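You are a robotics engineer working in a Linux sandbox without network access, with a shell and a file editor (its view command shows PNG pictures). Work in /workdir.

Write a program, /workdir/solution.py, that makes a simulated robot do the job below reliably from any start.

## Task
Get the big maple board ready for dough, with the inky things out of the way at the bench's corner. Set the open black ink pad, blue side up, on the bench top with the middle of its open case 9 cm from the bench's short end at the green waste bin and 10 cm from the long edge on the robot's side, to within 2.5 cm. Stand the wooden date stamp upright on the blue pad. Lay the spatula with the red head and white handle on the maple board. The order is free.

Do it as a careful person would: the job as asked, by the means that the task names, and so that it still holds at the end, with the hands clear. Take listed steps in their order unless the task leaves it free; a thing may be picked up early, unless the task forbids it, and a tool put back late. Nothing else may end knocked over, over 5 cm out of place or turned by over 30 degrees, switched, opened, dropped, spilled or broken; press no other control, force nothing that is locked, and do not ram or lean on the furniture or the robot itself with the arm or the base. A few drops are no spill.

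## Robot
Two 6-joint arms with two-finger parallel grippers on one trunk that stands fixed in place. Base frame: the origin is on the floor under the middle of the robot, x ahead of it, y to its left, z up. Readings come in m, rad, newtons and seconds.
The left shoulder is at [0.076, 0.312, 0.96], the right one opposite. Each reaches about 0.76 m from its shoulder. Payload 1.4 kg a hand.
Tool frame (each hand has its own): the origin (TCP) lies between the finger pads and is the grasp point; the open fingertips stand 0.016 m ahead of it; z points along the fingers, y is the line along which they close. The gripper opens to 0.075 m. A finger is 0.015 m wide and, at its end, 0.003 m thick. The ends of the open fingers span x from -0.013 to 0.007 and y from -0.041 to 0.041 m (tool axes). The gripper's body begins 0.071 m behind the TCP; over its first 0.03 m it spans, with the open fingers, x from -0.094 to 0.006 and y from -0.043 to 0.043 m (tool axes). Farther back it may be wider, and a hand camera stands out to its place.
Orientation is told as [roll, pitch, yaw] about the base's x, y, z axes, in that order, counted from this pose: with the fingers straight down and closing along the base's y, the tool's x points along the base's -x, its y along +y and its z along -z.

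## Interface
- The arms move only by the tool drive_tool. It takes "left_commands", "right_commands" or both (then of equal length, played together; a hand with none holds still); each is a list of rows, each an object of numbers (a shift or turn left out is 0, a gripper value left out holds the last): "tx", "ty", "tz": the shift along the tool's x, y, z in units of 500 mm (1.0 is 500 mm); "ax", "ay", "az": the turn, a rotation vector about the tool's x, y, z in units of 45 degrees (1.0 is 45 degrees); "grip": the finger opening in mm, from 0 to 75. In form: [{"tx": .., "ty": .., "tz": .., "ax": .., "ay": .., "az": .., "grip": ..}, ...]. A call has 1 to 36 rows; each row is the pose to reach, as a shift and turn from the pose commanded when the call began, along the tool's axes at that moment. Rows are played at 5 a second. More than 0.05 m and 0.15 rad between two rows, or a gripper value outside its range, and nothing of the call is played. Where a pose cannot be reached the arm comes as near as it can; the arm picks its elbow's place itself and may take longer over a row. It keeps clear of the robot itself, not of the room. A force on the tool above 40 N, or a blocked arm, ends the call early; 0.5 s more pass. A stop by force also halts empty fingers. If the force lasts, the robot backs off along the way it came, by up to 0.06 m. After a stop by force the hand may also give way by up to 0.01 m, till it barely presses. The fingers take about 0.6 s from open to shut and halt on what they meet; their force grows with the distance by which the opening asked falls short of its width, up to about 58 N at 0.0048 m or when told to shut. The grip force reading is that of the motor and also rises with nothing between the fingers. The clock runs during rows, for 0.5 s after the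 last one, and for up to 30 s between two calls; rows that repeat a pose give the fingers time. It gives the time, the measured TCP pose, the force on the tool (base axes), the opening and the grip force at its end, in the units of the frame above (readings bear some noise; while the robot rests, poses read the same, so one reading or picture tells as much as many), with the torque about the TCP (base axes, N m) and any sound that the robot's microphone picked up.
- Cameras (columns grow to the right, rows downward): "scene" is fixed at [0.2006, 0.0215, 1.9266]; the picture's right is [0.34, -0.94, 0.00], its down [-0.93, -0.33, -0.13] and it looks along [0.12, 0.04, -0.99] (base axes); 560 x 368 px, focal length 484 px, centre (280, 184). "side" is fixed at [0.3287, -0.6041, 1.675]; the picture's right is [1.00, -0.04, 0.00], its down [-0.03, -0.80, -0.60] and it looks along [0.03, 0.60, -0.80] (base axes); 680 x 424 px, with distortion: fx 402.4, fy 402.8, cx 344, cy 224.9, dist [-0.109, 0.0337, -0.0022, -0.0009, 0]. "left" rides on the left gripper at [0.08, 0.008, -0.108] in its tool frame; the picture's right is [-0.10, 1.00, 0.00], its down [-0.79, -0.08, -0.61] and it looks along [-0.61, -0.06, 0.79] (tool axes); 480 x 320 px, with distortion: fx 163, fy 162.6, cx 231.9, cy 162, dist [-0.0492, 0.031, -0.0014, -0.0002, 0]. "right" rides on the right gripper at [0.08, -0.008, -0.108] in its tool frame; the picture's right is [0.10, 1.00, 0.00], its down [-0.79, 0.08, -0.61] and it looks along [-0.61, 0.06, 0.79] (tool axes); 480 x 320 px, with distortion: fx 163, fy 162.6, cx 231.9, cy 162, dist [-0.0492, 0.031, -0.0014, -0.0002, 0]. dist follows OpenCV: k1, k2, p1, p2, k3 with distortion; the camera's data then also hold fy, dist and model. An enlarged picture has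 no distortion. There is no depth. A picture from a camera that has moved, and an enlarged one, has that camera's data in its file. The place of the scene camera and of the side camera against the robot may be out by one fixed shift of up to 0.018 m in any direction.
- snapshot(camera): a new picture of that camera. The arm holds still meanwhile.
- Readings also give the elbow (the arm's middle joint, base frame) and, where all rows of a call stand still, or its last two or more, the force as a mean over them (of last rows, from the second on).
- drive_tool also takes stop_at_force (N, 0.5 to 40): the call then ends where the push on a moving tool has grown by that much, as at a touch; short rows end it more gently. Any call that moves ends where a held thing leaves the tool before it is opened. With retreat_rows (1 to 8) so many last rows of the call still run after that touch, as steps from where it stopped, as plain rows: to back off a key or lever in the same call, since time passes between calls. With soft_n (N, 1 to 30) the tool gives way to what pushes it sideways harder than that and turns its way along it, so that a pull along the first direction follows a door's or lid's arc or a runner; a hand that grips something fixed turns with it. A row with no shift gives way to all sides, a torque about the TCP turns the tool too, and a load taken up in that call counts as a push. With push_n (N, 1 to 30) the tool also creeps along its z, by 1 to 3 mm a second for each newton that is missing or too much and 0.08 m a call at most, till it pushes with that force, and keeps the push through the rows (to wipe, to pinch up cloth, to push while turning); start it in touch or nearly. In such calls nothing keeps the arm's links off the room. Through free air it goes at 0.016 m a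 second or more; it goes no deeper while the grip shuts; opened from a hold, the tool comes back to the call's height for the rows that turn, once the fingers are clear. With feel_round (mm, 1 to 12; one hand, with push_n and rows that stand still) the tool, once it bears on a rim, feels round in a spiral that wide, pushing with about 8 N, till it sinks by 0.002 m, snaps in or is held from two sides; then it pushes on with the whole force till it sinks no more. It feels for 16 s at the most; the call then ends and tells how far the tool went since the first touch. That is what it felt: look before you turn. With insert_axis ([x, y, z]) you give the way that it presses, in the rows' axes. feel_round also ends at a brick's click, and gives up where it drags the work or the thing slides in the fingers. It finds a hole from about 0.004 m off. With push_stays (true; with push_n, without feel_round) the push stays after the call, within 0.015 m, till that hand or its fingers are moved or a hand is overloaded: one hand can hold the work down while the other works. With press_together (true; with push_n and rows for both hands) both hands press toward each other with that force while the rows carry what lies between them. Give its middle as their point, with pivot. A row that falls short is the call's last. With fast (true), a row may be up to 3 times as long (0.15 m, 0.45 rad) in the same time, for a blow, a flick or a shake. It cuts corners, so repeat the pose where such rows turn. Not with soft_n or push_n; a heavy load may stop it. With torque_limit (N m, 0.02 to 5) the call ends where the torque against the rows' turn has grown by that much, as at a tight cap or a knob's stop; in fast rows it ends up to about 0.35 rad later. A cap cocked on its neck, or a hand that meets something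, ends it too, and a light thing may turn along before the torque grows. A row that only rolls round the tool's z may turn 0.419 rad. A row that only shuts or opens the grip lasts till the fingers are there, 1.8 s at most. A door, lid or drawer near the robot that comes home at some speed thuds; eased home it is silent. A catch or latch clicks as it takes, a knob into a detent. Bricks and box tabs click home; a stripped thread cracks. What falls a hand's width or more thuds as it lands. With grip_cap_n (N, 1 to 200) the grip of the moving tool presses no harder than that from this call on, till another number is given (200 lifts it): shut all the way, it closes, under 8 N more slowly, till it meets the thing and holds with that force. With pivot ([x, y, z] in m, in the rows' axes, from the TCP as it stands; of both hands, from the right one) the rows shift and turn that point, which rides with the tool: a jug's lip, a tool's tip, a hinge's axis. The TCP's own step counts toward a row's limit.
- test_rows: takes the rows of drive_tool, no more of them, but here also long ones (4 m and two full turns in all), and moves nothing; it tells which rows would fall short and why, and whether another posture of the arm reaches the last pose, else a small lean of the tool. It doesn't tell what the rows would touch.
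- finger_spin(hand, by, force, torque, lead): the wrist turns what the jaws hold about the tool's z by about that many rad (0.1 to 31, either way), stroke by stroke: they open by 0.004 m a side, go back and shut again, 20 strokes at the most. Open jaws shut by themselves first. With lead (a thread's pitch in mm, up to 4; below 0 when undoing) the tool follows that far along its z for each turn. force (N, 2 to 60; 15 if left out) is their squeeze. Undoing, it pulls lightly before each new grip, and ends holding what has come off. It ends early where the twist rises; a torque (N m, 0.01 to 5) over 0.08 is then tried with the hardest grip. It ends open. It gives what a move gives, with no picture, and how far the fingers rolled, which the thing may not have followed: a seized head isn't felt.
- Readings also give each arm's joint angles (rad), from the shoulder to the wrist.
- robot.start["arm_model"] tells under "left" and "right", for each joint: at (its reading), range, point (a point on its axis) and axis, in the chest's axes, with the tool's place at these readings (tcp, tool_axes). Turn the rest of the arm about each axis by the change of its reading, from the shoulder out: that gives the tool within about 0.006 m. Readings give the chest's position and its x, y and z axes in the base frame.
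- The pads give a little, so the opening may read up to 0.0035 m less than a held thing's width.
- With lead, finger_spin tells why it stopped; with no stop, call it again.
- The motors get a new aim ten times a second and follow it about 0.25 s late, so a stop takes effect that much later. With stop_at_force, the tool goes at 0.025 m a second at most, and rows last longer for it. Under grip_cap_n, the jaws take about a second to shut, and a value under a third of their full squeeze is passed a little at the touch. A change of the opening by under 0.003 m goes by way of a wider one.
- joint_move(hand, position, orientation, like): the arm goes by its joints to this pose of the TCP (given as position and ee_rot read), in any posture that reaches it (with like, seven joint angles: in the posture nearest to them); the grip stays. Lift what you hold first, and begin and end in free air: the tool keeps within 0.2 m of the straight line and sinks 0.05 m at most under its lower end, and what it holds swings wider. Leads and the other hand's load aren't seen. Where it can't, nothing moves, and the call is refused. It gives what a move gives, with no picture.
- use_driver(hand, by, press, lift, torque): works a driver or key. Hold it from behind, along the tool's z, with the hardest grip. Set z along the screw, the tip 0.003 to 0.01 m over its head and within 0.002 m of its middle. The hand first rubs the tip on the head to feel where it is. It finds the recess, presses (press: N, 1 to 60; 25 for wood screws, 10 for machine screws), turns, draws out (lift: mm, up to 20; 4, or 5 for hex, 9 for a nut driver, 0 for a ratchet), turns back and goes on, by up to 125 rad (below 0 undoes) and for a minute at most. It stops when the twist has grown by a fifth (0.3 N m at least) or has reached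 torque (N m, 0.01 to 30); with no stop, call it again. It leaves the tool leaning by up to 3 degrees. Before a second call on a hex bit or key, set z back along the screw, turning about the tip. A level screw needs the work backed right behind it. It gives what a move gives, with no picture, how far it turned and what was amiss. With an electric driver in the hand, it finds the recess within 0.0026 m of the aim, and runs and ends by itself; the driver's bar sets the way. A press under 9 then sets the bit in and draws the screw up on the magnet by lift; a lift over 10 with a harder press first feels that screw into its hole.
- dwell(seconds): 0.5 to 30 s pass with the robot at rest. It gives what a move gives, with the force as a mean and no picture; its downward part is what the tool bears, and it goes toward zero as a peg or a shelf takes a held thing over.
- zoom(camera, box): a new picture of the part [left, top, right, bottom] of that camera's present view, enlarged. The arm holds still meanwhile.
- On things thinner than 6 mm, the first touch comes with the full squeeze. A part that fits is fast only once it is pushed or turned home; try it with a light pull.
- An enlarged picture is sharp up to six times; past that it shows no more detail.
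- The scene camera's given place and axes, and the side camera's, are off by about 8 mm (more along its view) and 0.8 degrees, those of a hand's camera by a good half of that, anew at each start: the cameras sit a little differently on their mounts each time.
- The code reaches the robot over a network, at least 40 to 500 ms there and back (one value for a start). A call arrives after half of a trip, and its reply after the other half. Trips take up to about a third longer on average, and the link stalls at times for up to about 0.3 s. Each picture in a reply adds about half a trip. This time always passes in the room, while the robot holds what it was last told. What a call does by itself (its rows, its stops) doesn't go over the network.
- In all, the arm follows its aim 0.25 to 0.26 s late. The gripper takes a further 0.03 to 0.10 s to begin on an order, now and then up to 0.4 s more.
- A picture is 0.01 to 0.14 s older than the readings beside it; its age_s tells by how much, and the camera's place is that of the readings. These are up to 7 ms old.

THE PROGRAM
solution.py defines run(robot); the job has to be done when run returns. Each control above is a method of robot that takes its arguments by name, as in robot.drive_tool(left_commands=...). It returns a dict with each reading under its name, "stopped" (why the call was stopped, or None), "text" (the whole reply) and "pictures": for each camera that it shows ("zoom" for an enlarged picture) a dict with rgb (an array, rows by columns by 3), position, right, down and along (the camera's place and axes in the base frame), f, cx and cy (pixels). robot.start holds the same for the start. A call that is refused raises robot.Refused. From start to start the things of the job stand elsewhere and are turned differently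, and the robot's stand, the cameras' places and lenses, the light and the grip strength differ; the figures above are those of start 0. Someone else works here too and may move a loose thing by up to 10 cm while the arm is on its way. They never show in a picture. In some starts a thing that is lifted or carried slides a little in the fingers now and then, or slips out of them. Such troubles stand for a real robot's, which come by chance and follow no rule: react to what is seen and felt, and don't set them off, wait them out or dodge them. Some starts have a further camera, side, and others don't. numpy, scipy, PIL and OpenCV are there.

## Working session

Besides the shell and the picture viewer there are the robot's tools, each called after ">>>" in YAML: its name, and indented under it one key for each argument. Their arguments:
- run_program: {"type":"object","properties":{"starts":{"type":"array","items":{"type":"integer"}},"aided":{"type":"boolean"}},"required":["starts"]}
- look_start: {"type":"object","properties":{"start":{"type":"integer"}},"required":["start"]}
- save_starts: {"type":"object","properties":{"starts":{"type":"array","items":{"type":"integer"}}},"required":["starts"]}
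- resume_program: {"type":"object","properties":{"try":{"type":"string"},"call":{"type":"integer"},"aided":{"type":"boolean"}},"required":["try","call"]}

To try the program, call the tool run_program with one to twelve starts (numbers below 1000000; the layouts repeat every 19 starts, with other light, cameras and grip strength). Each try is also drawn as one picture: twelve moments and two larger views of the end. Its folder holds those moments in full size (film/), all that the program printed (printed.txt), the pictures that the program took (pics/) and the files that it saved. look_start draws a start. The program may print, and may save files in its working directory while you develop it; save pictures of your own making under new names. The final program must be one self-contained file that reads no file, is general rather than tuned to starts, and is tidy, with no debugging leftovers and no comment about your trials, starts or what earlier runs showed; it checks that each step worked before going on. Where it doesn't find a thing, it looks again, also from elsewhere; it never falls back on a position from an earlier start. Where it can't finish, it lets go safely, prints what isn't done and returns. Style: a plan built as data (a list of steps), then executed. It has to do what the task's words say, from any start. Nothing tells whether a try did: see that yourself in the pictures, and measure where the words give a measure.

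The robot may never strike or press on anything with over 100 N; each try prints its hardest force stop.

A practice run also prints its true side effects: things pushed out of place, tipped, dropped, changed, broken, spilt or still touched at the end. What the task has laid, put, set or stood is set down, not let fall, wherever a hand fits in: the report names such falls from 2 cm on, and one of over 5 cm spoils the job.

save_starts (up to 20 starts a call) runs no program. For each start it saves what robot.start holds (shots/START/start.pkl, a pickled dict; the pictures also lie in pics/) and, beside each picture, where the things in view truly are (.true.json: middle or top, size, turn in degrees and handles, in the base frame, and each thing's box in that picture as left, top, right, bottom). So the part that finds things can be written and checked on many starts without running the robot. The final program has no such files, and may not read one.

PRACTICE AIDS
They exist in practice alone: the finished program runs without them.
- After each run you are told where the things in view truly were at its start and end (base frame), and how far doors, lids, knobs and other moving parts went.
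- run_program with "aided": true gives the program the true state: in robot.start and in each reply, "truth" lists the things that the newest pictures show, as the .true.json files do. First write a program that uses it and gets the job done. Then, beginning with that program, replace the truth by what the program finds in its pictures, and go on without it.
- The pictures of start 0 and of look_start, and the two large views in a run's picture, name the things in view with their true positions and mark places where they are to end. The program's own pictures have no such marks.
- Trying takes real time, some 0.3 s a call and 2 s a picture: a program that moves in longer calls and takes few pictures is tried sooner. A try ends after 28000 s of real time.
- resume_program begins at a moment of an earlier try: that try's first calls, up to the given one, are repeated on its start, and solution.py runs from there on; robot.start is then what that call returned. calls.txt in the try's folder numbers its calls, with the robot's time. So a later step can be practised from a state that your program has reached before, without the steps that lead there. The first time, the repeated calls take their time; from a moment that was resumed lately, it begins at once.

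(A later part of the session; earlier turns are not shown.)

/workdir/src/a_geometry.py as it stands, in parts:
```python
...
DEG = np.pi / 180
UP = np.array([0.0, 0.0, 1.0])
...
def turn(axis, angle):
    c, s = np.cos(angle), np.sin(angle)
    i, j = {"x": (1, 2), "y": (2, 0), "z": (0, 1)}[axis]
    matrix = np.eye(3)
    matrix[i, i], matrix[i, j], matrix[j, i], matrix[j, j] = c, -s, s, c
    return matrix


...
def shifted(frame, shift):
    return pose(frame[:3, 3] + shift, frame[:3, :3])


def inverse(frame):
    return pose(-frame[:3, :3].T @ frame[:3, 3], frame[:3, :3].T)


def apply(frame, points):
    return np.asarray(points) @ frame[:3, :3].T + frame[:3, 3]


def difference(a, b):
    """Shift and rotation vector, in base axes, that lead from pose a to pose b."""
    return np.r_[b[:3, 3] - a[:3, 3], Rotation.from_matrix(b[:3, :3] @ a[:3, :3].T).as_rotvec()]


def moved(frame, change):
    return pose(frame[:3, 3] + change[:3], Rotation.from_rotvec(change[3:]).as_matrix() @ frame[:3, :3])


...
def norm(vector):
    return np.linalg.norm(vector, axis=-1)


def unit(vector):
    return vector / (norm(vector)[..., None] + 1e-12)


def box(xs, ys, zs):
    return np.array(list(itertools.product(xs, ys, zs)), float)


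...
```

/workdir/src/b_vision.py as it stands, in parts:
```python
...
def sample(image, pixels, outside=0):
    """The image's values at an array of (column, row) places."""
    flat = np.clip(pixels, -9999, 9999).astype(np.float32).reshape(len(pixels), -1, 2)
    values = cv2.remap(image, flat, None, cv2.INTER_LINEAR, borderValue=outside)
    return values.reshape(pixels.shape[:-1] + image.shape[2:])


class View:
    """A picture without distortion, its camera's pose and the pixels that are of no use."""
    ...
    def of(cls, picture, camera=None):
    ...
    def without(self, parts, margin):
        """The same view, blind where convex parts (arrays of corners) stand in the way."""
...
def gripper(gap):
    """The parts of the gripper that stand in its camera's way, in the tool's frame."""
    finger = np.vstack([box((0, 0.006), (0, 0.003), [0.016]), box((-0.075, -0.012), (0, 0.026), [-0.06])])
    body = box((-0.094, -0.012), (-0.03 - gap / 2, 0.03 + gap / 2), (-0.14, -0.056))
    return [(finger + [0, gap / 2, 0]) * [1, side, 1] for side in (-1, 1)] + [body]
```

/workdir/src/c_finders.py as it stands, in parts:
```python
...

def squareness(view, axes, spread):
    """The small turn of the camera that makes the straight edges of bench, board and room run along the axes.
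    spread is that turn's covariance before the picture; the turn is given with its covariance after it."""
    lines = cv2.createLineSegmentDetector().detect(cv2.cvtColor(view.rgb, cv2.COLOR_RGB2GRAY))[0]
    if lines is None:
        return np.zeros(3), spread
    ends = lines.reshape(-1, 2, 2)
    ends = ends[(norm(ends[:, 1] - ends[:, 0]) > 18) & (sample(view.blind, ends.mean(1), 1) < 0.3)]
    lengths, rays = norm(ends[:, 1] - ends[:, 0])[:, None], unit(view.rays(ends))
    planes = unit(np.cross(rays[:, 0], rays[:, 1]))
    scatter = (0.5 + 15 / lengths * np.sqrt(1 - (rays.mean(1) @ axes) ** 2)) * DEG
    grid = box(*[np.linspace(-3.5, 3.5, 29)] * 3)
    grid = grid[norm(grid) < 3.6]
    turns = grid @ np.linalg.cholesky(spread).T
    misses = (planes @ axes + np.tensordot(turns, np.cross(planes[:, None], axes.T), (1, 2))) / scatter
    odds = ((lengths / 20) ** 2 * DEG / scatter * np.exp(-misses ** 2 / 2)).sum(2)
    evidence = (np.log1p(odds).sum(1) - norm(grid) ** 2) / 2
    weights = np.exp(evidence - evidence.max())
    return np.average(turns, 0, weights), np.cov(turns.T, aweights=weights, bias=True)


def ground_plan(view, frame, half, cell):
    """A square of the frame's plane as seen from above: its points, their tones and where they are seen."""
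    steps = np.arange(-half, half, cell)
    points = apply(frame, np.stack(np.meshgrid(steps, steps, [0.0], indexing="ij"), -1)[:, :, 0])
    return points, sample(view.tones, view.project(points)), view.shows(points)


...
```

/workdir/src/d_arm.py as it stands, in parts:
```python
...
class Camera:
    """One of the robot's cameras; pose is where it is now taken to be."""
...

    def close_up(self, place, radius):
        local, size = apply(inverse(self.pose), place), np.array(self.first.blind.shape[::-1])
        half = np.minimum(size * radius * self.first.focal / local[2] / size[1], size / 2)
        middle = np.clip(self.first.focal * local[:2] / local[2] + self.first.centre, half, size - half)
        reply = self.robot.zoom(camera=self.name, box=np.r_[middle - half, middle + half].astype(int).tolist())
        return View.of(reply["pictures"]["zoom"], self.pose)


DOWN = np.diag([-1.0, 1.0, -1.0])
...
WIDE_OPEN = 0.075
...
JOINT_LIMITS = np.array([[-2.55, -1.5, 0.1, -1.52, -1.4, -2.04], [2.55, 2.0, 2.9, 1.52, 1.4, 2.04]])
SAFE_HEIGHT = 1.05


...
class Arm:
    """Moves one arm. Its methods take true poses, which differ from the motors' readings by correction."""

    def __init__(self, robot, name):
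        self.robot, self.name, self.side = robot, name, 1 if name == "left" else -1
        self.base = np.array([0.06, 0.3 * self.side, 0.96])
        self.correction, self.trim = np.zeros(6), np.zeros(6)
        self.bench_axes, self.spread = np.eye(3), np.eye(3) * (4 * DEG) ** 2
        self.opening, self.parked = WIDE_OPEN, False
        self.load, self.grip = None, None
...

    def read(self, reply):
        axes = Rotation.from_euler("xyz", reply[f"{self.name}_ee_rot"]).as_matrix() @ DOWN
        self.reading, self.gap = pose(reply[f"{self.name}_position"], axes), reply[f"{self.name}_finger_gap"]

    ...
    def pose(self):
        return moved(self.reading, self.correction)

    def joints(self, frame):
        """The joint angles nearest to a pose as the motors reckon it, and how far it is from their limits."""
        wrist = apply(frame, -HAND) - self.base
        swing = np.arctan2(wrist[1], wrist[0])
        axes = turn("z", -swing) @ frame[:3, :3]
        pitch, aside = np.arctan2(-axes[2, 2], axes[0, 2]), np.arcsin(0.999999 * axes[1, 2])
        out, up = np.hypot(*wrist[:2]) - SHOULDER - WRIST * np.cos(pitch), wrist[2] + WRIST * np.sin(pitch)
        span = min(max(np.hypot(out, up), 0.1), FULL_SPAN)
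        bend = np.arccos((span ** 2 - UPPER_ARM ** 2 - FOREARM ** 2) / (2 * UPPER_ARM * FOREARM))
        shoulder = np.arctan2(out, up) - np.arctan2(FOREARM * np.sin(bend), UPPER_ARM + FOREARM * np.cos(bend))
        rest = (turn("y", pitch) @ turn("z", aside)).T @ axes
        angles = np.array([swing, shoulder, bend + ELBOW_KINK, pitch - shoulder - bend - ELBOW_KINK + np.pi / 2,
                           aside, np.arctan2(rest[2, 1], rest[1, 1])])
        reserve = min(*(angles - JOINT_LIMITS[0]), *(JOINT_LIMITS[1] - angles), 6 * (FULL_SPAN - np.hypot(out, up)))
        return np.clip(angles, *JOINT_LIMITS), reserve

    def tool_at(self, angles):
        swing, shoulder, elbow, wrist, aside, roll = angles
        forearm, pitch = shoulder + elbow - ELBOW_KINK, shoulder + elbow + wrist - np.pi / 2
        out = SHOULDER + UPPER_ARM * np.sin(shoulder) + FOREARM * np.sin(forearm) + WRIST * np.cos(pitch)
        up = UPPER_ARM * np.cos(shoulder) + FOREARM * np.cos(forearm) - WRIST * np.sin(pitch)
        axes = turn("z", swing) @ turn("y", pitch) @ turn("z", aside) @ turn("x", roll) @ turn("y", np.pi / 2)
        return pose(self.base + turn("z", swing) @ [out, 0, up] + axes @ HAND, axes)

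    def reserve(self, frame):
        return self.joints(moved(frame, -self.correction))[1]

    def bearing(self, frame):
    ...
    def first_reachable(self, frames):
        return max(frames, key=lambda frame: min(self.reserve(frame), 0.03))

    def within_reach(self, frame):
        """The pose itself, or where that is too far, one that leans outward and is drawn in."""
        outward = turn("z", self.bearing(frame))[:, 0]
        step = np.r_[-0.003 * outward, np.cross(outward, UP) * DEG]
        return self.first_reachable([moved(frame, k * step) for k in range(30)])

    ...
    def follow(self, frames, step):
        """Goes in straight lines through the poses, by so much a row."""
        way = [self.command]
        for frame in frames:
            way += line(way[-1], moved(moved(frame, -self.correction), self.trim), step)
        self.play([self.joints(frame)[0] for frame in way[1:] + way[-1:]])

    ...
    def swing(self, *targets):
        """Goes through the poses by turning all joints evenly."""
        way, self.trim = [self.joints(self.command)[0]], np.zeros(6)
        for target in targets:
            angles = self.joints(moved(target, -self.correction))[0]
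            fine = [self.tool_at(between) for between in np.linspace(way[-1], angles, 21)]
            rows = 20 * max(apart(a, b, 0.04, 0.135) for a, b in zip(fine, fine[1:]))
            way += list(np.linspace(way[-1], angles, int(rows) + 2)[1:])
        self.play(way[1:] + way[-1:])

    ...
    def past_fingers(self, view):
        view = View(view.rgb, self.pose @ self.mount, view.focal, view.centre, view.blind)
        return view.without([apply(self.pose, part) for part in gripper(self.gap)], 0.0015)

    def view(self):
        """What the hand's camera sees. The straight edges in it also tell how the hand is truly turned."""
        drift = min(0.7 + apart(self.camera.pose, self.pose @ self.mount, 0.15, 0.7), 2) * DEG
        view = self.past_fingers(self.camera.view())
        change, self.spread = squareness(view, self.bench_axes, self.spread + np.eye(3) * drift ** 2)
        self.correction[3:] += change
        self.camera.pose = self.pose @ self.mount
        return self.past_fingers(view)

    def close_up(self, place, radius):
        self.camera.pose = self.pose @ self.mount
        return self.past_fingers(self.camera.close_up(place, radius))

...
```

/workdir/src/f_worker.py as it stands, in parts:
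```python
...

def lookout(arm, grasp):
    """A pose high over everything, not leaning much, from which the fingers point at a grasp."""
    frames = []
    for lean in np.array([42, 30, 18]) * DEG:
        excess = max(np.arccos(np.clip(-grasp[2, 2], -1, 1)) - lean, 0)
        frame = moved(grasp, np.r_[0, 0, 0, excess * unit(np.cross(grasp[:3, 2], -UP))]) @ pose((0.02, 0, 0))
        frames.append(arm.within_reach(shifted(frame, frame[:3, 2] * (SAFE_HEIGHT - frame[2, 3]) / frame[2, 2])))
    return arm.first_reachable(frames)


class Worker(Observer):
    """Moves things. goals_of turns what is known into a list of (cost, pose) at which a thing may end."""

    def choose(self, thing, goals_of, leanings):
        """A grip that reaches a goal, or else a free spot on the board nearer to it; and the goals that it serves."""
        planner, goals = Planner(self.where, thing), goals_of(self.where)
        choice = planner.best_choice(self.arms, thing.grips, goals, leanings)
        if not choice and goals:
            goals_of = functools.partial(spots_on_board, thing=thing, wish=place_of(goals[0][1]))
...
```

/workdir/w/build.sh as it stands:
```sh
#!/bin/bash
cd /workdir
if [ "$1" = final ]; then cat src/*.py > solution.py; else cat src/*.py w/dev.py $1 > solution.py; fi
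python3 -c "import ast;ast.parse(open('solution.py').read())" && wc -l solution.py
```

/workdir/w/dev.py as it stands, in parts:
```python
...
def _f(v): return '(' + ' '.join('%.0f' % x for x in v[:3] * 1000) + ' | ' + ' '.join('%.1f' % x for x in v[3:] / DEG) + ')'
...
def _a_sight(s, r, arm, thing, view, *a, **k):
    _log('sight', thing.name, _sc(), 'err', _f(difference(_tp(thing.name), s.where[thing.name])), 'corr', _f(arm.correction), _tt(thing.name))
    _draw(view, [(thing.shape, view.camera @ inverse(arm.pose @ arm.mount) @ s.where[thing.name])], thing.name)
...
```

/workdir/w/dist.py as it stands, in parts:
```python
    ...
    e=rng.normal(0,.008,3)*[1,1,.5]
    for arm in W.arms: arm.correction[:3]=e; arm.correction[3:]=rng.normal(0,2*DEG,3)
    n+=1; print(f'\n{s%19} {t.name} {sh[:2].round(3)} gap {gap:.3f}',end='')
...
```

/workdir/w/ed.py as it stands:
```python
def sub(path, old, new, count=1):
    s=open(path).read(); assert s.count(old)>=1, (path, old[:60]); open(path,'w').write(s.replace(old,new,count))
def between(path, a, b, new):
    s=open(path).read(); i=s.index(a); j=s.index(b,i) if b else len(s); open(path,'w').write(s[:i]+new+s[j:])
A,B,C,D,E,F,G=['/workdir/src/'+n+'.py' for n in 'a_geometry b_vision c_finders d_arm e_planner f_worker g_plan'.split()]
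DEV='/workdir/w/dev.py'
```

```bash
cd /workdir && cat > w/rot.py <<'E'
from viz import *
import types,sys
d0=pickle.load(open('/workdir/shots/0/start.pkl','rb'))
arms={n:Arm(types.SimpleNamespace(start=d0),n) for n in ('left','right')}
out=[]
for run in sorted(glob.glob('/workdir/runs/01[56]_*')):
    for f in sorted(glob.glob(run+'/pics/*_left.json')+glob.glob(run+'/pics/*_right.json')):
        name=f.split('_')[-1][:-5];p=json.load(open(f));p['rgb']=np.array(Image.open(f[:-4]+'png').convert('RGB'))
        a=arms[name];v=View.of(p);u,_,w=np.linalg.svd(v.camera[:3,:3]);v.camera[:3,:3]=u@w
        a.reading=v.camera@inverse(a.mount);a.correction=np.zeros(6);a.gap=.075
        q=a.joints(a.reading)[0]
        v=v.without([apply(a.pose,x) for g in (0,.03,.075) for x in gripper(g)],.002)
        c,S=squareness(v,np.eye(3),np.eye(3)*(4*DEG)**2)
        v2=View(v.rgb,moved(v.camera,np.r_[0,0,0,c]),v.focal,v.centre,v.blind)
        c2,S2=squareness(v2,np.eye(3),4*S+np.eye(3)*(.7*DEG)**2)
        out.append(dict(run=run.split('/')[-1],n=int(os.path.basename(f)[:3]),arm=name,q=q,R=a.reading.copy(),e=(Rotation.from_rotvec(c2)*Rotation.from_rotvec(c)).as_rotvec(),S=S))
pickle.dump(out,open('/workdir/w/rot.pkl','wb'))
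print(len(out))
E
time python3 w/rot.py; cat > w/t.py <<'E'
from viz import *
O=pickle.load(open('/workdir/w/rot.pkl','rb'))
for o in O:
    if o['run']=='016_start8' and o['arm']=='left': print(o['n'],o['q'].round(2),(o['e']/DEG).round(1),(np.sqrt(np.diag(o['S']))/DEG).round(1),'tool',(o['R'][:3,:3].T@o['e']/DEG).round(1))
E
python3 w/t.py
```

```text
840
0 [0.   0.14 2.04 0.95 0.   0.  ] [-1.  -9.   3.8] [0.4 0.3 0.3] tool [ 0.9 -9.  -3.9]
12 [ 2.19 -0.19  1.64  1.31 -0.01  0.01] [7.1 2.2 3.1] [0.2 0.6 1. ] tool [ 0.9 -7.1 -3.7]
76 [-0.01  0.7   0.76  0.91 -0.58  0.51] [-2.9 -9.1  1. ] [1.7 4.5 1.7] tool [-3.4 -8.5  2.8]
78 [ 0.11  0.79  0.78  1.11 -0.79  1.04] [-1.6 -2.9  2.4] [0.5 3.3 0.5] tool [-3.1 -2.6 -0.2]
85 [-0.07  0.81  0.72  0.95 -0.43  0.57] [-3.6 -9.   1.8] [1.4 5.8 1.5] tool [-4.2 -8.9  1. ]
87 [-0.06  0.74  1.26  0.33 -0.7   0.61] [-2.9 -8.   1.5] [0.9 4.5 2.4] tool [-4.1 -6.9  3.1]
91 [-0.35  0.77  0.78  0.86  0.3  -0.05] [-5.4 -8.3  3.1] [0.7 1.5 1.1] tool [-0.  -8.1 -6.4]
95 [-0.28  0.76  0.71  1.02  0.09  0.48] [-5.3 -8.   2.5] [1.2 3.7 1.3] tool [-3.4 -8.2 -4.5]
98 [-0.27  0.73  1.14  0.23  0.05  0.52] [-4.8 -6.7  2.3] [2.4 4.6 2.7] tool [-4.3 -6.3 -4. ]
101 [-0.26  0.77  1.14  0.21  0.02  0.54] [-5.4 -9.1  1.2] [2.2 4.7 3.1] tool [-4.8 -8.9 -3.3]
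105 [-0.26  0.93  0.96  0.21  0.04  0.54] [ -7.6 -14.5  -3.7] [2.  4.3 3.7] tool [ -3.8 -16.2  -1.8]
109 [-0.28  0.94  0.94  0.22  0.1   0.51] [ -7.9 -12.3  -4.2] [2.  4.5 3.7] tool [ -1.8 -14.9  -2.8]
115 [-0.29  0.94  0.87  0.29  0.11  0.51] [-6.4 -7.9  0.3] [2.2 4.3 3.2] tool [-2.8 -8.6 -4.5]
117 [-0.57  0.55  1.47  0.09  0.34  0.35] [-6.8 -6.9  1.8] [1.3 2.1 1.9] tool [-3.2 -7.4 -5.7]
121 [-0.57  0.58  1.47  0.09  0.34  0.36] [-6.9 -7.2  2.2] [1.  1.8 1.7] tool [-3.7 -7.4 -5.9]
130 [-0.57  0.61  1.51  0.01  0.34  0.36] [-7.6 -6.7  1.1] [0.9 1.8 2.1] tool [-2.3 -7.9 -6. ]
134 [-0.58  0.49  1.57  0.07  0.34  0.35] [-8.3 -5.7 -0.7] [2.1 1.3 2.1] tool [-0.3 -8.2 -5.8]
174 [ 0.27  0.11  1.57  1.47 -0.6   1.94] [ 0.7 -6.3  2.9] [0.3 0.5 0.2] tool [-6.7  1.5  1.2]
178 [ 0.04  0.09  1.49  1.48 -0.56  1.67] [-1.  -6.7  3.4] [0.3 0.5 0.5] tool [-7.5 -0.3  0.6]
180 [-0.12  0.47  1.52  1.19 -0.72  1.47] [-1.2 -6.5  3. ] [0.4 1.1 0.4] tool [-6.8 -1.2  2.1]
183 [-0.21  0.5   1.51  1.13 -0.62  1.38] [-2.1 -6.5  3.1] [0.4 1.  0.4] tool [-7.  -2.1  1.5]
194 [-0.22  0.5   1.49  1.14 -0.61  1.37] [-2.1 -6.5  3. ] [0.3 0.6 0.3] tool [-7.1 -2.   1.5]
196 [-0.04  0.76  0.92  1.09 -0.41  0.73] [-2.2 -2.9  3. ] [0.4 5.  0.4] tool [-2.2 -3.6 -2.1]
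200 [-0.05  0.78  0.9   1.09 -0.39  0.72] [-2.5 -4.5  3.1] [0.5 5.  0.6] tool [-3.  -4.9 -1.6]
211 [-0.05  0.78  1.03  0.96 -0.39  0.72] [-2.4 -3.6  3.4] [0.4 4.4 0.6] tool [-2.6 -4.2 -2.3]
215 [-0.03  0.75  0.95  1.11 -0.38  0.74] [-2.3 -6.3  3.2] [0.5 4.3 0.7] tool [-4.2 -6.  -1.1]
real	2m20.805s
user	4m29.202s
sys	0m6.434s
```

```bash
cd /workdir && cat > w/t.py <<'E'
from viz import *
O=pickle.load(open('/workdir/w/rot.pkl','rb'))
def axes(q):
    s,sh,el,wr,a,r=q;p=sh+el+wr-np.pi/2
    A=turn('z',s);B=A@turn('y',p);C=B@turn('z',a)
    return np.column_stack([UP,A[:,1],B[:,2],C[:,0]])
models={'base':lambda o:np.eye(3),'tool':lambda o:o['R'][:3,:3],'swing':lambda o:turn('z',o['q'][0]),'joints':lambda o:axes(o['q']),'wrist3':lambda o:axes(o['q'])[:,1:],
 'joints+cam':lambda o:np.hstack([axes(o['q']),.12*o['R'][:3,:3]]),'joints+cam+base':lambda o:np.hstack([axes(o['q']),.12*o['R'][:3,:3],.2*np.eye(3)])}
keys=sorted({(o['run'],o['arm']) for o in O})
for m,f in models.items():
    res=[];P=[]
    for k in keys:
        L=[o for o in O if (o['run'],o['arm'])==k and np.sqrt(np.linalg.eigvalsh(o['S']).max())<1.0*DEG]
        if len(L)<4: continue
        J=np.vstack([f(o) for o in L]);e=np.concatenate([o['e'] for o in L])/DEG;w=np.ones(len(e))
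        for _ in range(5):
            x=np.linalg.solve(J.T*w@J+np.eye(J.shape[1])*.25/16,J.T*w@e);r=e-J@x;w=1/(1+(r/1.5)**2)
        res+=list(norm(r.reshape(-1,3)));P.append(x)
    print(m,len(res),np.percentile(res,[50,75,90,97,100]).round(1))
    if m=='joints': P=np.array(P);print(' mean',P.mean(0).round(1),'sd',P.std(0).round(1),'max',abs(P).max(0).round(1))
E
python3 w/t.py
```

```text
base 530 [0.7 1.3 2.  3.4 8.8]
tool 530 [ 0.8  1.4  2.3  3.6 17. ]
swing 530 [0.6 1.2 1.6 2.7 3.9]
joints 530 [0.5 0.7 1.1 1.5 2.9]
 mean [ 0.3 -0.   0.1  0.4] sd [1.1 3.  1.3 2.2] max [3.2 8.8 2.8 4.6]
wrist3 530 [0.5 0.8 1.2 1.6 2.9]
joints+cam 530 [0.4 0.6 1.  1.5 2.9]
joints+cam+base 530 [0.4 0.5 0.9 1.2 2.9]
```

```bash
cd /workdir && cat > w/jm.py <<'E'
from viz import *
import re,types
d0=pickle.load(open('/workdir/shots/0/start.pkl','rb'))
arms={n:Arm(types.SimpleNamespace(start=d0),n) for n in ('left','right')}
O=pickle.load(open('/workdir/w/rot.pkl','rb'))
for run in sorted({o['run'] for o in O}):
    R='/workdir/runs/'+run
    calls=[int(l.split()[0]) for l in open(R+'/calls.txt') if 'snapshot' in l or 'zoom' in l]
    pics=sorted(int(os.path.basename(f)[:3]) for f in glob.glob(R+'/pics/*.json') if '/000_' not in f)
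    assert len(calls)==len(pics)
    m=dict(zip(calls,pics));by={o['n']:o for o in O if o['run']==run}
    for c in calls:
        if m[c] in by: by[m[c]]['call']=c
    for l in open(R+'/log.txt'):
        g=re.match(r'\[(\d+)\] sight (.*?) ([\d.]+)/([\d.]+) err \((.*?)\|.*?corr \((.*?)\|(.*?)\)',l)
        if g:
            o=by[m[int(g[1])]];o['thing']=g[2];o['score']=float(g[3]);o['share']=float(g[4]);o['err']=np.array(g[5].split(),float)
            o['p']=(np.array(g[6].split(),float)-o['err'])/1000;o['used']=np.array(g[7].split(),float)*DEG
def jac(o):
    a=arms[o['arm']];F=a.tool_at(o['q'])
    return np.column_stack([difference(F,a.tool_at(o['q']+1e-4*np.eye(6)[k]))/1e-4 for k in range(6)])
keys=sorted({(o['run'],o['arm']) for o in O})
E
cat > w/t.py <<'E'
from jm import *
for name,sd in {'const':None,'joints':[1.5,1.5,1.5,2.5,1.5,2.5,0.01,0.01,0.01],'joints+base':[1.5,1.5,1.5,2.5,1.5,2.5,5,5,5]}.items():
    res=[];P=[]
    for k in keys:
        if k[0]<'016': continue
        L=[o for o in O if (o['run'],o['arm'])==k];A=[];b=[];S=[o for o in L if 'p' in o and o['score']>.76]
        if sd is None:
            p=np.array([o['p'] for o in S]);res+=list((p-np.median(p,0))*1000);continue
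        sc=np.array(sd)*np.r_[[DEG]*6,[.001]*3]
        for o in L:
            o['J']=np.hstack([jac(o),np.eye(6)[:,:3]])*sc
            W=np.linalg.inv(np.linalg.cholesky(o['S']+np.eye(3)*(.6*DEG)**2));A.append(W@o['J'][3:]);b.append(W@o['e'])
        for o in S: A.append(o['J'][:3]/.003);b.append(o['p']/.003)
        A=np.vstack(A);b=np.concatenate(b);w=np.ones(len(b))
        for _ in range(6):
            x=np.linalg.solve(A.T*w@A+np.eye(9),A.T*w@b);w=1/(1+((b-A@x)/2.5)**2)
        for o in S: res.append((o['p']-o['J'][:3]@x)*1000)
        P.append(x*sd)
    res=np.array(res);print(name,len(res));print(np.percentile(abs(res),[50,90,97,100],axis=0).round(1).T)
    if P: P=np.array(P);print(' mean',P.mean(0).round(1),'sd',P.std(0).round(1),'max',abs(P).max(0).round(1))
p=np.array([o['p'] for o in O if 'p' in o and o['score']>.76 and o['run']>'016'])*1000;print('raw',p.mean(0),p.std(0),abs(p).max(0))
E
python3 w/t.py
```

```text
const 220
[[ 1.5  6.5  8.5 13. ]
 [ 1.5  6.   8.2 14.5]
 [ 2.   8.  13.  19. ]]
joints 220
[[ 1.9  7.2 15.3 22.7]
 [ 1.6  5.4  7.7 15.8]
 [ 2.   5.4  9.4 23.4]]
 mean [ 0.2 -0.4  0.4  0.4  0.2  0.2 -0.  -0.  -0. ] sd [0.9 2.1 2.3 2.7 1.3 2.  0.  0.  0. ] max [1.9 6.1 7.9 8.3 2.6 4.  0.  0.  0. ]
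joints+base 220
[[ 1.5  4.7  6.5 10.1]
 [ 1.2  3.3  4.6  7.7]
 [ 1.5  4.2  6.5 11.2]]
 mean [ 0.2  0.  -0.2  0.5  0.2  0.2 -2.1 -0.6 -0.2] sd [0.6 0.6 0.6 2.3 1.2 2.1 9.8 3.5 2.3] max [ 1.4  1.3  1.1  6.7  2.6  4.  32.8  7.9  4.4]
raw [-3.4045 -0.5364 -1.7864] [5.6412 6.2525 9.0083] [23. 20. 32.]
```

```bash
cd /workdir && cat > w/t.py <<'E'
from jm import *
def run(sd,q,noise,verbose=False):
    first=[];later=[];rot=[];firstc=[];laterc=[]
    for k in keys:
        if k[0]<'016': continue
        L=[o for o in O if (o['run'],o['arm'])==k];x=np.zeros(6);P=np.diag(np.square(sd))*DEG**2;shift=np.zeros(3);const=np.zeros(3);last=-99
        for o in L:
            J=jac(o);P=P+np.diag(np.square(q))*DEG**2
            # undo the wide prior
            I=np.linalg.inv(o['S']);w,V=np.linalg.eigh(I-np.eye(3)/(4*DEG)**2);Rm=V@np.diag(1/np.maximum(w,1))@V.T+np.eye(3)*(noise*DEG)**2
            H=J[3:];K=P@H.T@np.linalg.inv(H@P@H.T+Rm)
            if o['n'] and np.linalg.eigvalsh(o['S']).max()<DEG**2: rot.append(norm(o['e']-H@x)/DEG)
            x=x+K@(o['e']-H@x);P=P-K@H@P
            if 'p' in o and o['score']>.76:
                r=o['p']-J[:3]@x-shift;shift=shift+r;rc=o['p']-const;const=o['p']
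                f=o['call']-last>6 and o['R'][2,3]>1.02
                (first if f else later).append(r*1000);(firstc if f else laterc).append(rc*1000);last=o['call']
                if verbose and abs(r).max()>.009: print(k,o['call'],f,o['thing'],o['score'],o['share'],(r*1000).round(),(rc*1000).round(),((o['used']-H@x)/DEG).round(1))
    pc=lambda a:' '.join(str(np.percentile(abs(np.array(a))[:,i],[50,90,100]).round(1)) for i in range(3))
    print(sd,q,noise,'rot',np.percentile(rot,[50,90,100]).round(1));print('  first',pc(first),' later',pc(later))
    if verbose: print('  const',pc(firstc),' later',pc(laterc))
run([0,0,0,3.5,1.5,2.5],[0,0,0,.5,.5,.5],.3)
run([.6,.6,.6,3.5,1.5,2.5],[0,0,0,.5,.5,.5],.3)
run([.6,.6,.6,3.5,1.5,2.5],[0,0,0,.2,.2,.2],.6)
run([1,1,1,2.5,1.5,2.5],[0,0,0,.2,.2,.2],.6)
run([0,0,0,3.5,1.5,2.5],[0,0,0,.2,.2,.2],.6,True)
E
python3 w/t.py
```

```text
[0, 0, 0, 3.5, 1.5, 2.5] [0, 0, 0, 0.5, 0.5, 0.5] 0.3 rot [0.7 1.6 3.8]
  first [ 5.1 14.4 36.6] [ 3.2  7.5 13.4] [ 4.2  9.9 13.1]  later [ 2.   6.2 40.9] [ 1.7  5.  12. ] [ 1.5  5.2 13.8]
[0.6, 0.6, 0.6, 3.5, 1.5, 2.5] [0, 0, 0, 0.5, 0.5, 0.5] 0.3 rot [0.7 1.6 3.8]
  first [ 5.2 13.3 34.5] [ 3.2  8.  12. ] [ 4.2  9.8 13.1]  later [ 2.  6. 41.] [1.7 5.  9.4] [ 1.5  5.1 11. ]
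[0.6, 0.6, 0.6, 3.5, 1.5, 2.5] [0, 0, 0, 0.2, 0.2, 0.2] 0.6 rot [0.7 1.6 2.8]
  first [ 4.5 12.6 32.7] [ 3.1  7.6 11.9] [ 3.8  8.8 11.9]  later [ 1.7  5.9 41.8] [1.6 4.7 9.2] [ 1.3  4.9 10.4]
[1, 1, 1, 2.5, 1.5, 2.5] [0, 0, 0, 0.2, 0.2, 0.2] 0.6 rot [0.7 1.6 2.8]
  first [ 4.5 10.6 28.7] [ 3.1  8.1 11.6] [ 3.7  9.8 12. ]  later [ 1.7  5.6 40.7] [1.7 4.8 9. ] [ 1.3  4.7 10.3]
('016_start13', 'right') 19 True ink pad 0.95 0.91 [ -6. -13.  -2.] [-11.  -6.  -3.] [-0.  -0.3  0.2]
('016_start13', 'right') 58 True date stamp 0.82 1.0 [ -2.   0. -11.] [  0.  -2. -14.] [-0.1 -1.1  1.1]
('016_start14', 'left') 127 False ink pad 0.96 0.39 [10. -1. -6.] [ 9.  4. -5.] [-0.9  0.9 -3.7]
('016_start14', 'right') 19 True ink pad 0.94 1.0 [-35.   4.  -5.] [-18.  20.   2.] [-0.2 -0.9 -1.3]
('016_start15', 'right') 86 True date stamp 0.78 1.0 [  1.   5. -11.] [  0.   3. -12.] [-0.7 -0.1 -1.9]
('016_start16', 'right') 75 False ink pad 0.91 0.48 [ 9.  0. -1.] [6. 4. 1.] [ 0.2  0.  -0.6]
('016_start18', 'right') 59 True date stamp 0.81 1.0 [ -3.   1. -12.] [ -3.   0. -13.] [ 0.3 -1.1  1. ]
('016_start43', 'left') 101 False spatula 0.82 0.86 [-6. 11.  1.] [-2.  4.  3.] [-0.3 -0.5 -0.3]
('016_start43', 'right') 19 True ink pad 0.94 1.0 [-16.  -6.  -4.] [-13.   1.  -3.] [-0.3 -1.1 -0.4]
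('016_start47', 'left') 94 True spatula 0.88 1.0 [-2. 11.  8.] [-3.  6.  8.] [ 0.1 -1.7 -0.6]
('016_start47', 'right') 19 True ink pad 0.94 0.93 [-16.   1.   2.] [-10.   1.   4.] [ 0.  -0.5 -0.6]
('016_start57', 'right') 19 True ink pad 0.93 0.88 [12. -5.  2.] [ -5. -14.  -3.] [ 0.1 -0.1 -0.2]
('016_start7', 'right') 19 True ink pad 0.94 0.99 [ -3. -11.  -3.] [-8. -6. -5.] [ 0.1 -0.7  0.3]
('016_start8', 'left') 70 False date stamp 0.77 0.83 [-42.  10.  13.] [-21.   5.  32.] [0.5 6.5 0.5]
('016_start8', 'left') 73 False date stamp 0.79 1.0 [  3.  -0. -10.] [  8. -10. -13.] [ 0.6 -0.2  0.1]
('016_start8', 'right') 21 True ink pad 0.93 0.97 [-15.  -7.   0.] [-13.  -3.   1.] [ 0.1 -0.7 -0.4]
[0, 0, 0, 3.5, 1.5, 2.5] [0, 0, 0, 0.2, 0.2, 0.2] 0.6 rot [0.8 1.7 2.8]
  first [ 4.3 13.6 34.5] [ 2.9  7.6 13.3] [ 4.1  8.8 11.9]  later [ 1.7  5.9 41.7] [ 1.5  4.5 11.4] [ 1.3  4.9 13.1]
  const [ 4. 12. 18.] [ 3.  11.5 20. ] [ 4.5 13.5 21. ]  later [ 2.  6. 21.] [ 2.   5.7 11. ] [ 1.   6.7 32. ]
```

```bash
cd /workdir && cat > w/t.py <<'E'
from jm import *
def run(sd,q,noise,verbose=False):
    A=[];B=[]
    for k in keys:
        if k[0]<'016': continue
        L=[o for o in O if (o['run'],o['arm'])==k];x=np.zeros(6);P=np.diag(np.square(sd))*DEG**2;shift=np.zeros(3);const=np.zeros(3);last=-99;sh=[]
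        for o in L:
            J=jac(o);P=P+np.diag(np.square(q))*DEG**2
            I=np.linalg.inv(o['S']);w,V=np.linalg.eigh(I-np.eye(3)/(4*DEG)**2);Rm=V@np.diag(1/np.maximum(w,1))@V.T+np.eye(3)*(noise*DEG)**2
            H=J[3:];K=P@H.T@np.linalg.inv(H@P@H.T+Rm)
            x=x+K@(o['e']-H@x);P=P-K@H@P
            if 'p' in o and o['score']>.76:
                # position of the seen thing, had the hand been turned as this filter says
                r=o['p']-J[:3]@x-shift;shift=shift+r;rc=o['p']-const;const=o['p'];sh.append(shift*1000)
                if o['thing']=='ink pad' and o['R'][2,2]<-.99: A.append(r*1000);B.append(rc*1000)
        if verbose and sh: print(k,(x[3:]/DEG).round(1),'shift',np.median(sh,0).round(),np.std(sh,0).round())
    print(np.c_[A,B].round())
run([0,0,0,3.5,1.5,2.5],[0,0,0,.2,.2,.2],.6,True)
E
python3 w/t.py
```

```text
('016_start11', 'left') [2.2 2.  1.2] shift [ 8. -4. -2.] [2. 3. 3.]
('016_start11', 'right') [ 1.9 -0.3  1.4] shift [ 0. -1. -2.] [3. 2. 2.]
('016_start13', 'left') [1.4 0.6 2.6] shift [5. 2. 4.] [1. 1. 1.]
('016_start13', 'right') [1.7 1.6 4.4] shift [ 1. -9. -1.] [3. 2. 3.]
('016_start14', 'left') [ 3.8 -1.6  1.1] shift [18.  7. -5.] [6. 2. 4.]
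('016_start14', 'right') [-6.  -0.9 -0.7] shift [-33.   5.   6.] [3. 2. 4.]
('016_start15', 'left') [ 0.9 -0.9 -2.5] shift [ 6.  9. -1.] [1. 2. 1.]
('016_start15', 'right') [ 1.3  1.5 -1.8] shift [-1. -6. -3.] [4. 3. 3.]
('016_start16', 'left') [ 1.  -0.8  1.4] shift [6. 7. 1.] [1. 4. 3.]
('016_start16', 'right') [ 3.7 -0.5  2.2] shift [ 9. -0. -4.] [6. 3. 2.]
('016_start17', 'left') [-1.2  1.6 -0.7] shift [-5.  3.  4.] [1. 2. 2.]
('016_start17', 'right') [ 1.5 -0.9 -1. ] shift [ 0.  1. -4.] [4. 2. 2.]
('016_start18', 'left') [0.4 0.5 1.8] shift [3. 3. 3.] [1. 2. 1.]
('016_start18', 'right') [ 0.7  0.7 -4. ] shift [ 0. -2. -2.] [2. 1. 3.]
('016_start43', 'left') [-2.5 -1.5 -2.8] shift [-6. 12.  2.] [1. 1. 1.]
('016_start43', 'right') [-1.2  0.9  0.3] shift [-10.  -3.  -1.] [3. 2. 3.]
('016_start47', 'left') [-0.4 -1.  -3.1] shift [-2. 10.  4.] [0. 1. 2.]
('016_start47', 'right') [-1.1 -1.   0. ] shift [-10.   3.   2.] [4. 2. 2.]
('016_start57', 'left') [-0.1  2.8  4.9] shift [ -2. -10.   4.] [1. 2. 2.]
('016_start57', 'right') [ 5.3 -0.7  2.1] shift [14. -4. -2.] [3. 1. 3.]
('016_start7', 'left') [-0.3  0.5 -2.5] shift [-2.  6.  5.] [1. 1. 2.]
('016_start7', 'right') [1.1 1.3 1.9] shift [ 2. -7. -3.] [4. 2. 2.]
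('016_start8', 'left') [-8.6 -0.8 -3.8] shift [-40.  10.   5.] [3. 2. 3.]
('016_start8', 'right') [-0.9  0.3 -0.1] shift [-8. -4. -1.] [4. 2. 2.]
[[  5.  -2.   2.   4.  -3.   7.]
 [  6.  -6.   1.   2.  -8.   3.]
 [  2.  -2.   2.   5.   2. -15.]
 [  6.  -0.   1.   7.   4. -11.]
 [  2.  -2.   5.   1.  -2.   5.]
 [  7.  -2.   3.   3.  -5.  15.]
 [  6.  -3.   3.   6.  -3.   7.]
 [  6.  -3.   6.   8.  -2.   7.]
 [  3.  -3.   5.   3.  -2.   0.]
 [  4.  -5.   2.   5.  -4.   1.]
 [  5.   0.   3.   1.   3.  13.]
 [  4.  -4.   2.   2.  -5.   4.]
 [  6.  -2.   5.   6.  -2.   3.]]
```

```bash
cd /workdir && cat > w/t.py <<'E'
from jm import *
def run(sd,q,noise,ref):
    Z=[];first=[]
    for k in keys:
        if k[0]<'016': continue
        L=[o for o in O if (o['run'],o['arm'])==k];x=np.zeros(6);P=np.diag(np.square(sd))*DEG**2;sh=[]
        for o in L:
            J=jac(o);P=P+np.diag(np.square(q))*DEG**2
            if ref=='start': J0=jac(L[0])
            if ref=='down0': J0=jac(dict(arm=k[1],q=np.array([0,.3,1.7,np.pi-2,0,0])))
            if ref=='downswing': J0=jac(dict(arm=k[1],q=np.array([o['q'][0],.3,1.7,np.pi-2,0,0])))
            if ref=='downhere': J0=jac(dict(arm=k[1],q=arms[k[1]].joints(pose(o['R'][:3,3],DOWN))[0]))
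            if type(ref)==float: J0=jac(dict(arm=k[1],q=np.array([ref*arms[k[1]].side,.3,1.7,np.pi-2,0,ref*arms[k[1]].side])))
            I=np.linalg.inv(o['S']);w,V=np.linalg.eigh(I-np.eye(3)/(4*DEG)**2);Rm=V@np.diag(1/np.maximum(w,1))@V.T+np.eye(3)*(noise*DEG)**2
            H=J[3:];K=P@H.T@np.linalg.inv(H@P@H.T+Rm)
            x=x+K@(o['e']-H@x);P=P-K@H@P
            if 'p' in o and o['score']>.78:
                sh.append((o['p']-(J-J0)[:3]@x)*1000*[1,arms[k[1]].side,1])
        Z+=sh;first.append(np.median(sh,0))
    Z=np.array(Z);print(ref,'mean',Z.mean(0).round(1),'sd',Z.std(0).round(1),'max',abs(Z).max(0).round(),'between runs',np.std(first,0).round(1))
for ref in ('start','down0','downswing','downhere',-.3,-.6): run([0,0,0,3.5,1.5,2.5],[0,0,0,.2,.2,.2],.6,ref)
E
python3 w/t.py
```

```text
start mean [-3.8  1.7 -0.3] sd [4.1 3.  3.3] max [15.  9. 10.] between runs [3.4 2.5 2.4]
down0 mean [-3.7  2.2 -0.3] sd [4.1 2.7 3.3] max [15.  9.  9.] between runs [3.3 2.2 2.3]
downswing mean [-3.4  3.6 -0.3] sd [4.4 6.  3.3] max [16. 21.  9.] between runs [3.3 4.3 2.3]
downhere mean [-3.5  3.6 -0.7] sd [4.1 5.4 3.5] max [15. 18. 12.] between runs [3.1 3.9 2.5]
-0.3 mean [-3.9  2.8 -0.2] sd [4.1 4.7 3.2] max [15. 12.  9.] between runs [3.3 4.  2.2]
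-0.6 mean [-3.9  3.4 -0.2] sd [4.9 7.9 3.2] max [17. 19.  9.] between runs [4.1 6.9 2.2]
```

```bash
cd /workdir && python3 - <<'E'
import sys;sys.path.insert(0,'w')
from ed import *
between(C,'def squareness','def ground_plan','''def squareness(view, axes, ways):
    """The small turn of the camera that makes the straight edges of bench, board and room run along the axes.
    The columns of ways are three likely turns; it gives how much of each is needed, and the covariance of that."""
    lines = cv2.createLineSegmentDetector().detect(cv2.cvtColor(view.rgb, cv2.COLOR_RGB2GRAY))[0]
    if lines is None:
        return np.zeros(3), np.eye(3)
    ends = lines.reshape(-1, 2, 2)
    ends = ends[(norm(ends[:, 1] - ends[:, 0]) > 18) & (sample(view.blind, ends.mean(1), 1) < 0.3)]
    lengths, rays = norm(ends[:, 1] - ends[:, 0])[:, None], unit(view.rays(ends))
    planes = unit(np.cross(rays[:, 0], rays[:, 1]))
    scatter = (0.5 + 15 / lengths * np.sqrt(1 - (rays.mean(1) @ axes) ** 2)) * DEG
    grid = box(*[np.linspace(-3.5, 3.5, 29)] * 3)
    grid = grid[norm(grid) < 3.6]
    misses = (planes @ axes + np.tensordot(grid @ ways.T, np.cross(planes[:, None], axes.T), (1, 2))) / scatter
    odds = ((lengths / 20) ** 2 * DEG / scatter * np.exp(-misses ** 2 / 2)).sum(2)
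    evidence = (np.log1p(odds).sum(1) - norm(grid) ** 2) / 2
    weights = np.exp(evidence - evidence.max())
    return np.average(grid, 0, weights), np.cov(grid.T, aweights=weights, bias=True)


''')
sub(D,'''SAFE_HEIGHT = 1.05
''','''STRAIGHT_DOWN = np.array([0, 0.3, 1.7, np.pi - 2, 0, 0])
SAFE_HEIGHT = 1.05
''')
between(D,'    """Moves one arm.','    def read(','''    """Moves one arm. Its methods take true poses; these differ from the motors' readings by offsets of the
    wrist's joints and by a shift, both of which are learnt from the hand's pictures."""

    def __init__(self, robot, name):
        self.robot, self.name, self.side = robot, name, 1 if name == "left" else -1
        self.base = np.array([0.06, 0.3 * self.side, 0.96])
        self.offsets, self.shift, self.trim = np.zeros(6), np.zeros(3), np.zeros(6)
        self.bench_axes, self.spread = np.eye(3), np.diag(np.square([3.5 * DEG, 2 * DEG, 3 * DEG]))
        self.opening, self.parked = WIDE_OPEN, False
        self.load, self.grip = None, None
        self.read(robot.start)
        self.command = self.reading
        self.camera = Camera(robot, name)
        self.mount = inverse(self.reading) @ self.camera.pose

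''')
sub(D,'''        return moved(self.reading, self.correction)

    def joints(self, frame):
        """The joint angles nearest to a pose as the motors reckon it, and how far it is from their limits."""
''','''        angles = self.joints(self.reading)[0]
        error = difference(self.tool_at(angles), self.tool_at(angles + self.offsets))
        return shifted(moved(self.reading, error), self.shift)

    def joints(self, frame, offsets=0):
        """The joint angles nearest to a pose, less the offsets, and how far they are from their limits."""
''')
sub(D,'''aside, np.arctan2(rest[2, 1], rest[1, 1])])
''','''aside, np.arctan2(rest[2, 1], rest[1, 1])]) - offsets
''')
sub(D,'''    def reserve(self, frame):
        return self.joints(moved(frame, -self.correction))[1]
''','''    def posture(self, frame):
        return self.joints(shifted(frame, -self.shift), self.offsets)[0]

    def reserve(self, frame):
        return self.joints(shifted(frame, -self.shift), self.offsets)[1]
''')
sub(D,'moved(moved(frame, -self.correction), self.trim)','moved(self.tool_at(self.posture(frame)), self.trim)')
sub(D,'angles = self.joints(moved(target, -self.correction))[0]','angles = self.posture(target)')
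between(D,'''        drift = min(0.7''','    def close_up(self, place, radius):\n        self.camera.pose','''        angles = self.joints(self.reading)[0]
        wrist_axes = [difference(self.tool_at(angles), self.tool_at(angles + one))[3:] for one in np.eye(6)[3:]]
        likely = np.linalg.cholesky(self.spread + np.eye(3) * (0.4 * DEG) ** 2)
        view = self.past_fingers(self.camera.view())
        shares, spread = squareness(view, self.bench_axes, np.transpose(wrist_axes) @ likely)
        offsets = self.offsets + np.r_[0, 0, 0, likely @ shares]
        # The tool's place is read right when the fingers point straight down.
        self.shift += difference(self.tool_at(STRAIGHT_DOWN + offsets), self.tool_at(STRAIGHT_DOWN + self.offsets))[:3]
        self.offsets, self.spread = offsets, likely @ spread @ likely.T
        self.camera.pose = self.pose @ self.mount
        return self.past_fingers(view)

''')
s=open(F).read().replace('.correction[:3]','.shift').replace('.correction[','.shift[');open(F,'w').write(s)
between(F,'def lookout','class Worker','''def lookout(arm, grasp):
    """A pose high over everything, leaning little if it can, from which the fingers point at a grasp."""
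    frames = []
    for lean in np.array([42, 50, 58, 30, 18]) * DEG:
        excess = max(np.arccos(np.clip(-grasp[2, 2], -1, 1)) - lean, 0)
        frame = moved(grasp, np.r_[0, 0, 0, excess * unit(np.cross(grasp[:3, 2], -UP))]) @ pose((0.02, 0, 0))
        frames.append(shifted(frame, frame[:3, 2] * (SAFE_HEIGHT - frame[2, 3]) / frame[2, 2]))
    return arm.first_reachable(frames + [arm.within_reach(frame) for frame in frames])


''')
sub(DEV,"'corr', _f(arm.correction)","'corr', _f(np.r_[difference(arm.reading, arm.pose)[:3], arm.offsets[3:]])")
E
grep -n correction src/*.py w/dev.py w/dist.py; w/build.sh
```

```text
w/dist.py:20:    for arm in W.arms: arm.correction[:3]=e; arm.correction[3:]=rng.normal(0,2*DEG,3)
1424 solution.py
```

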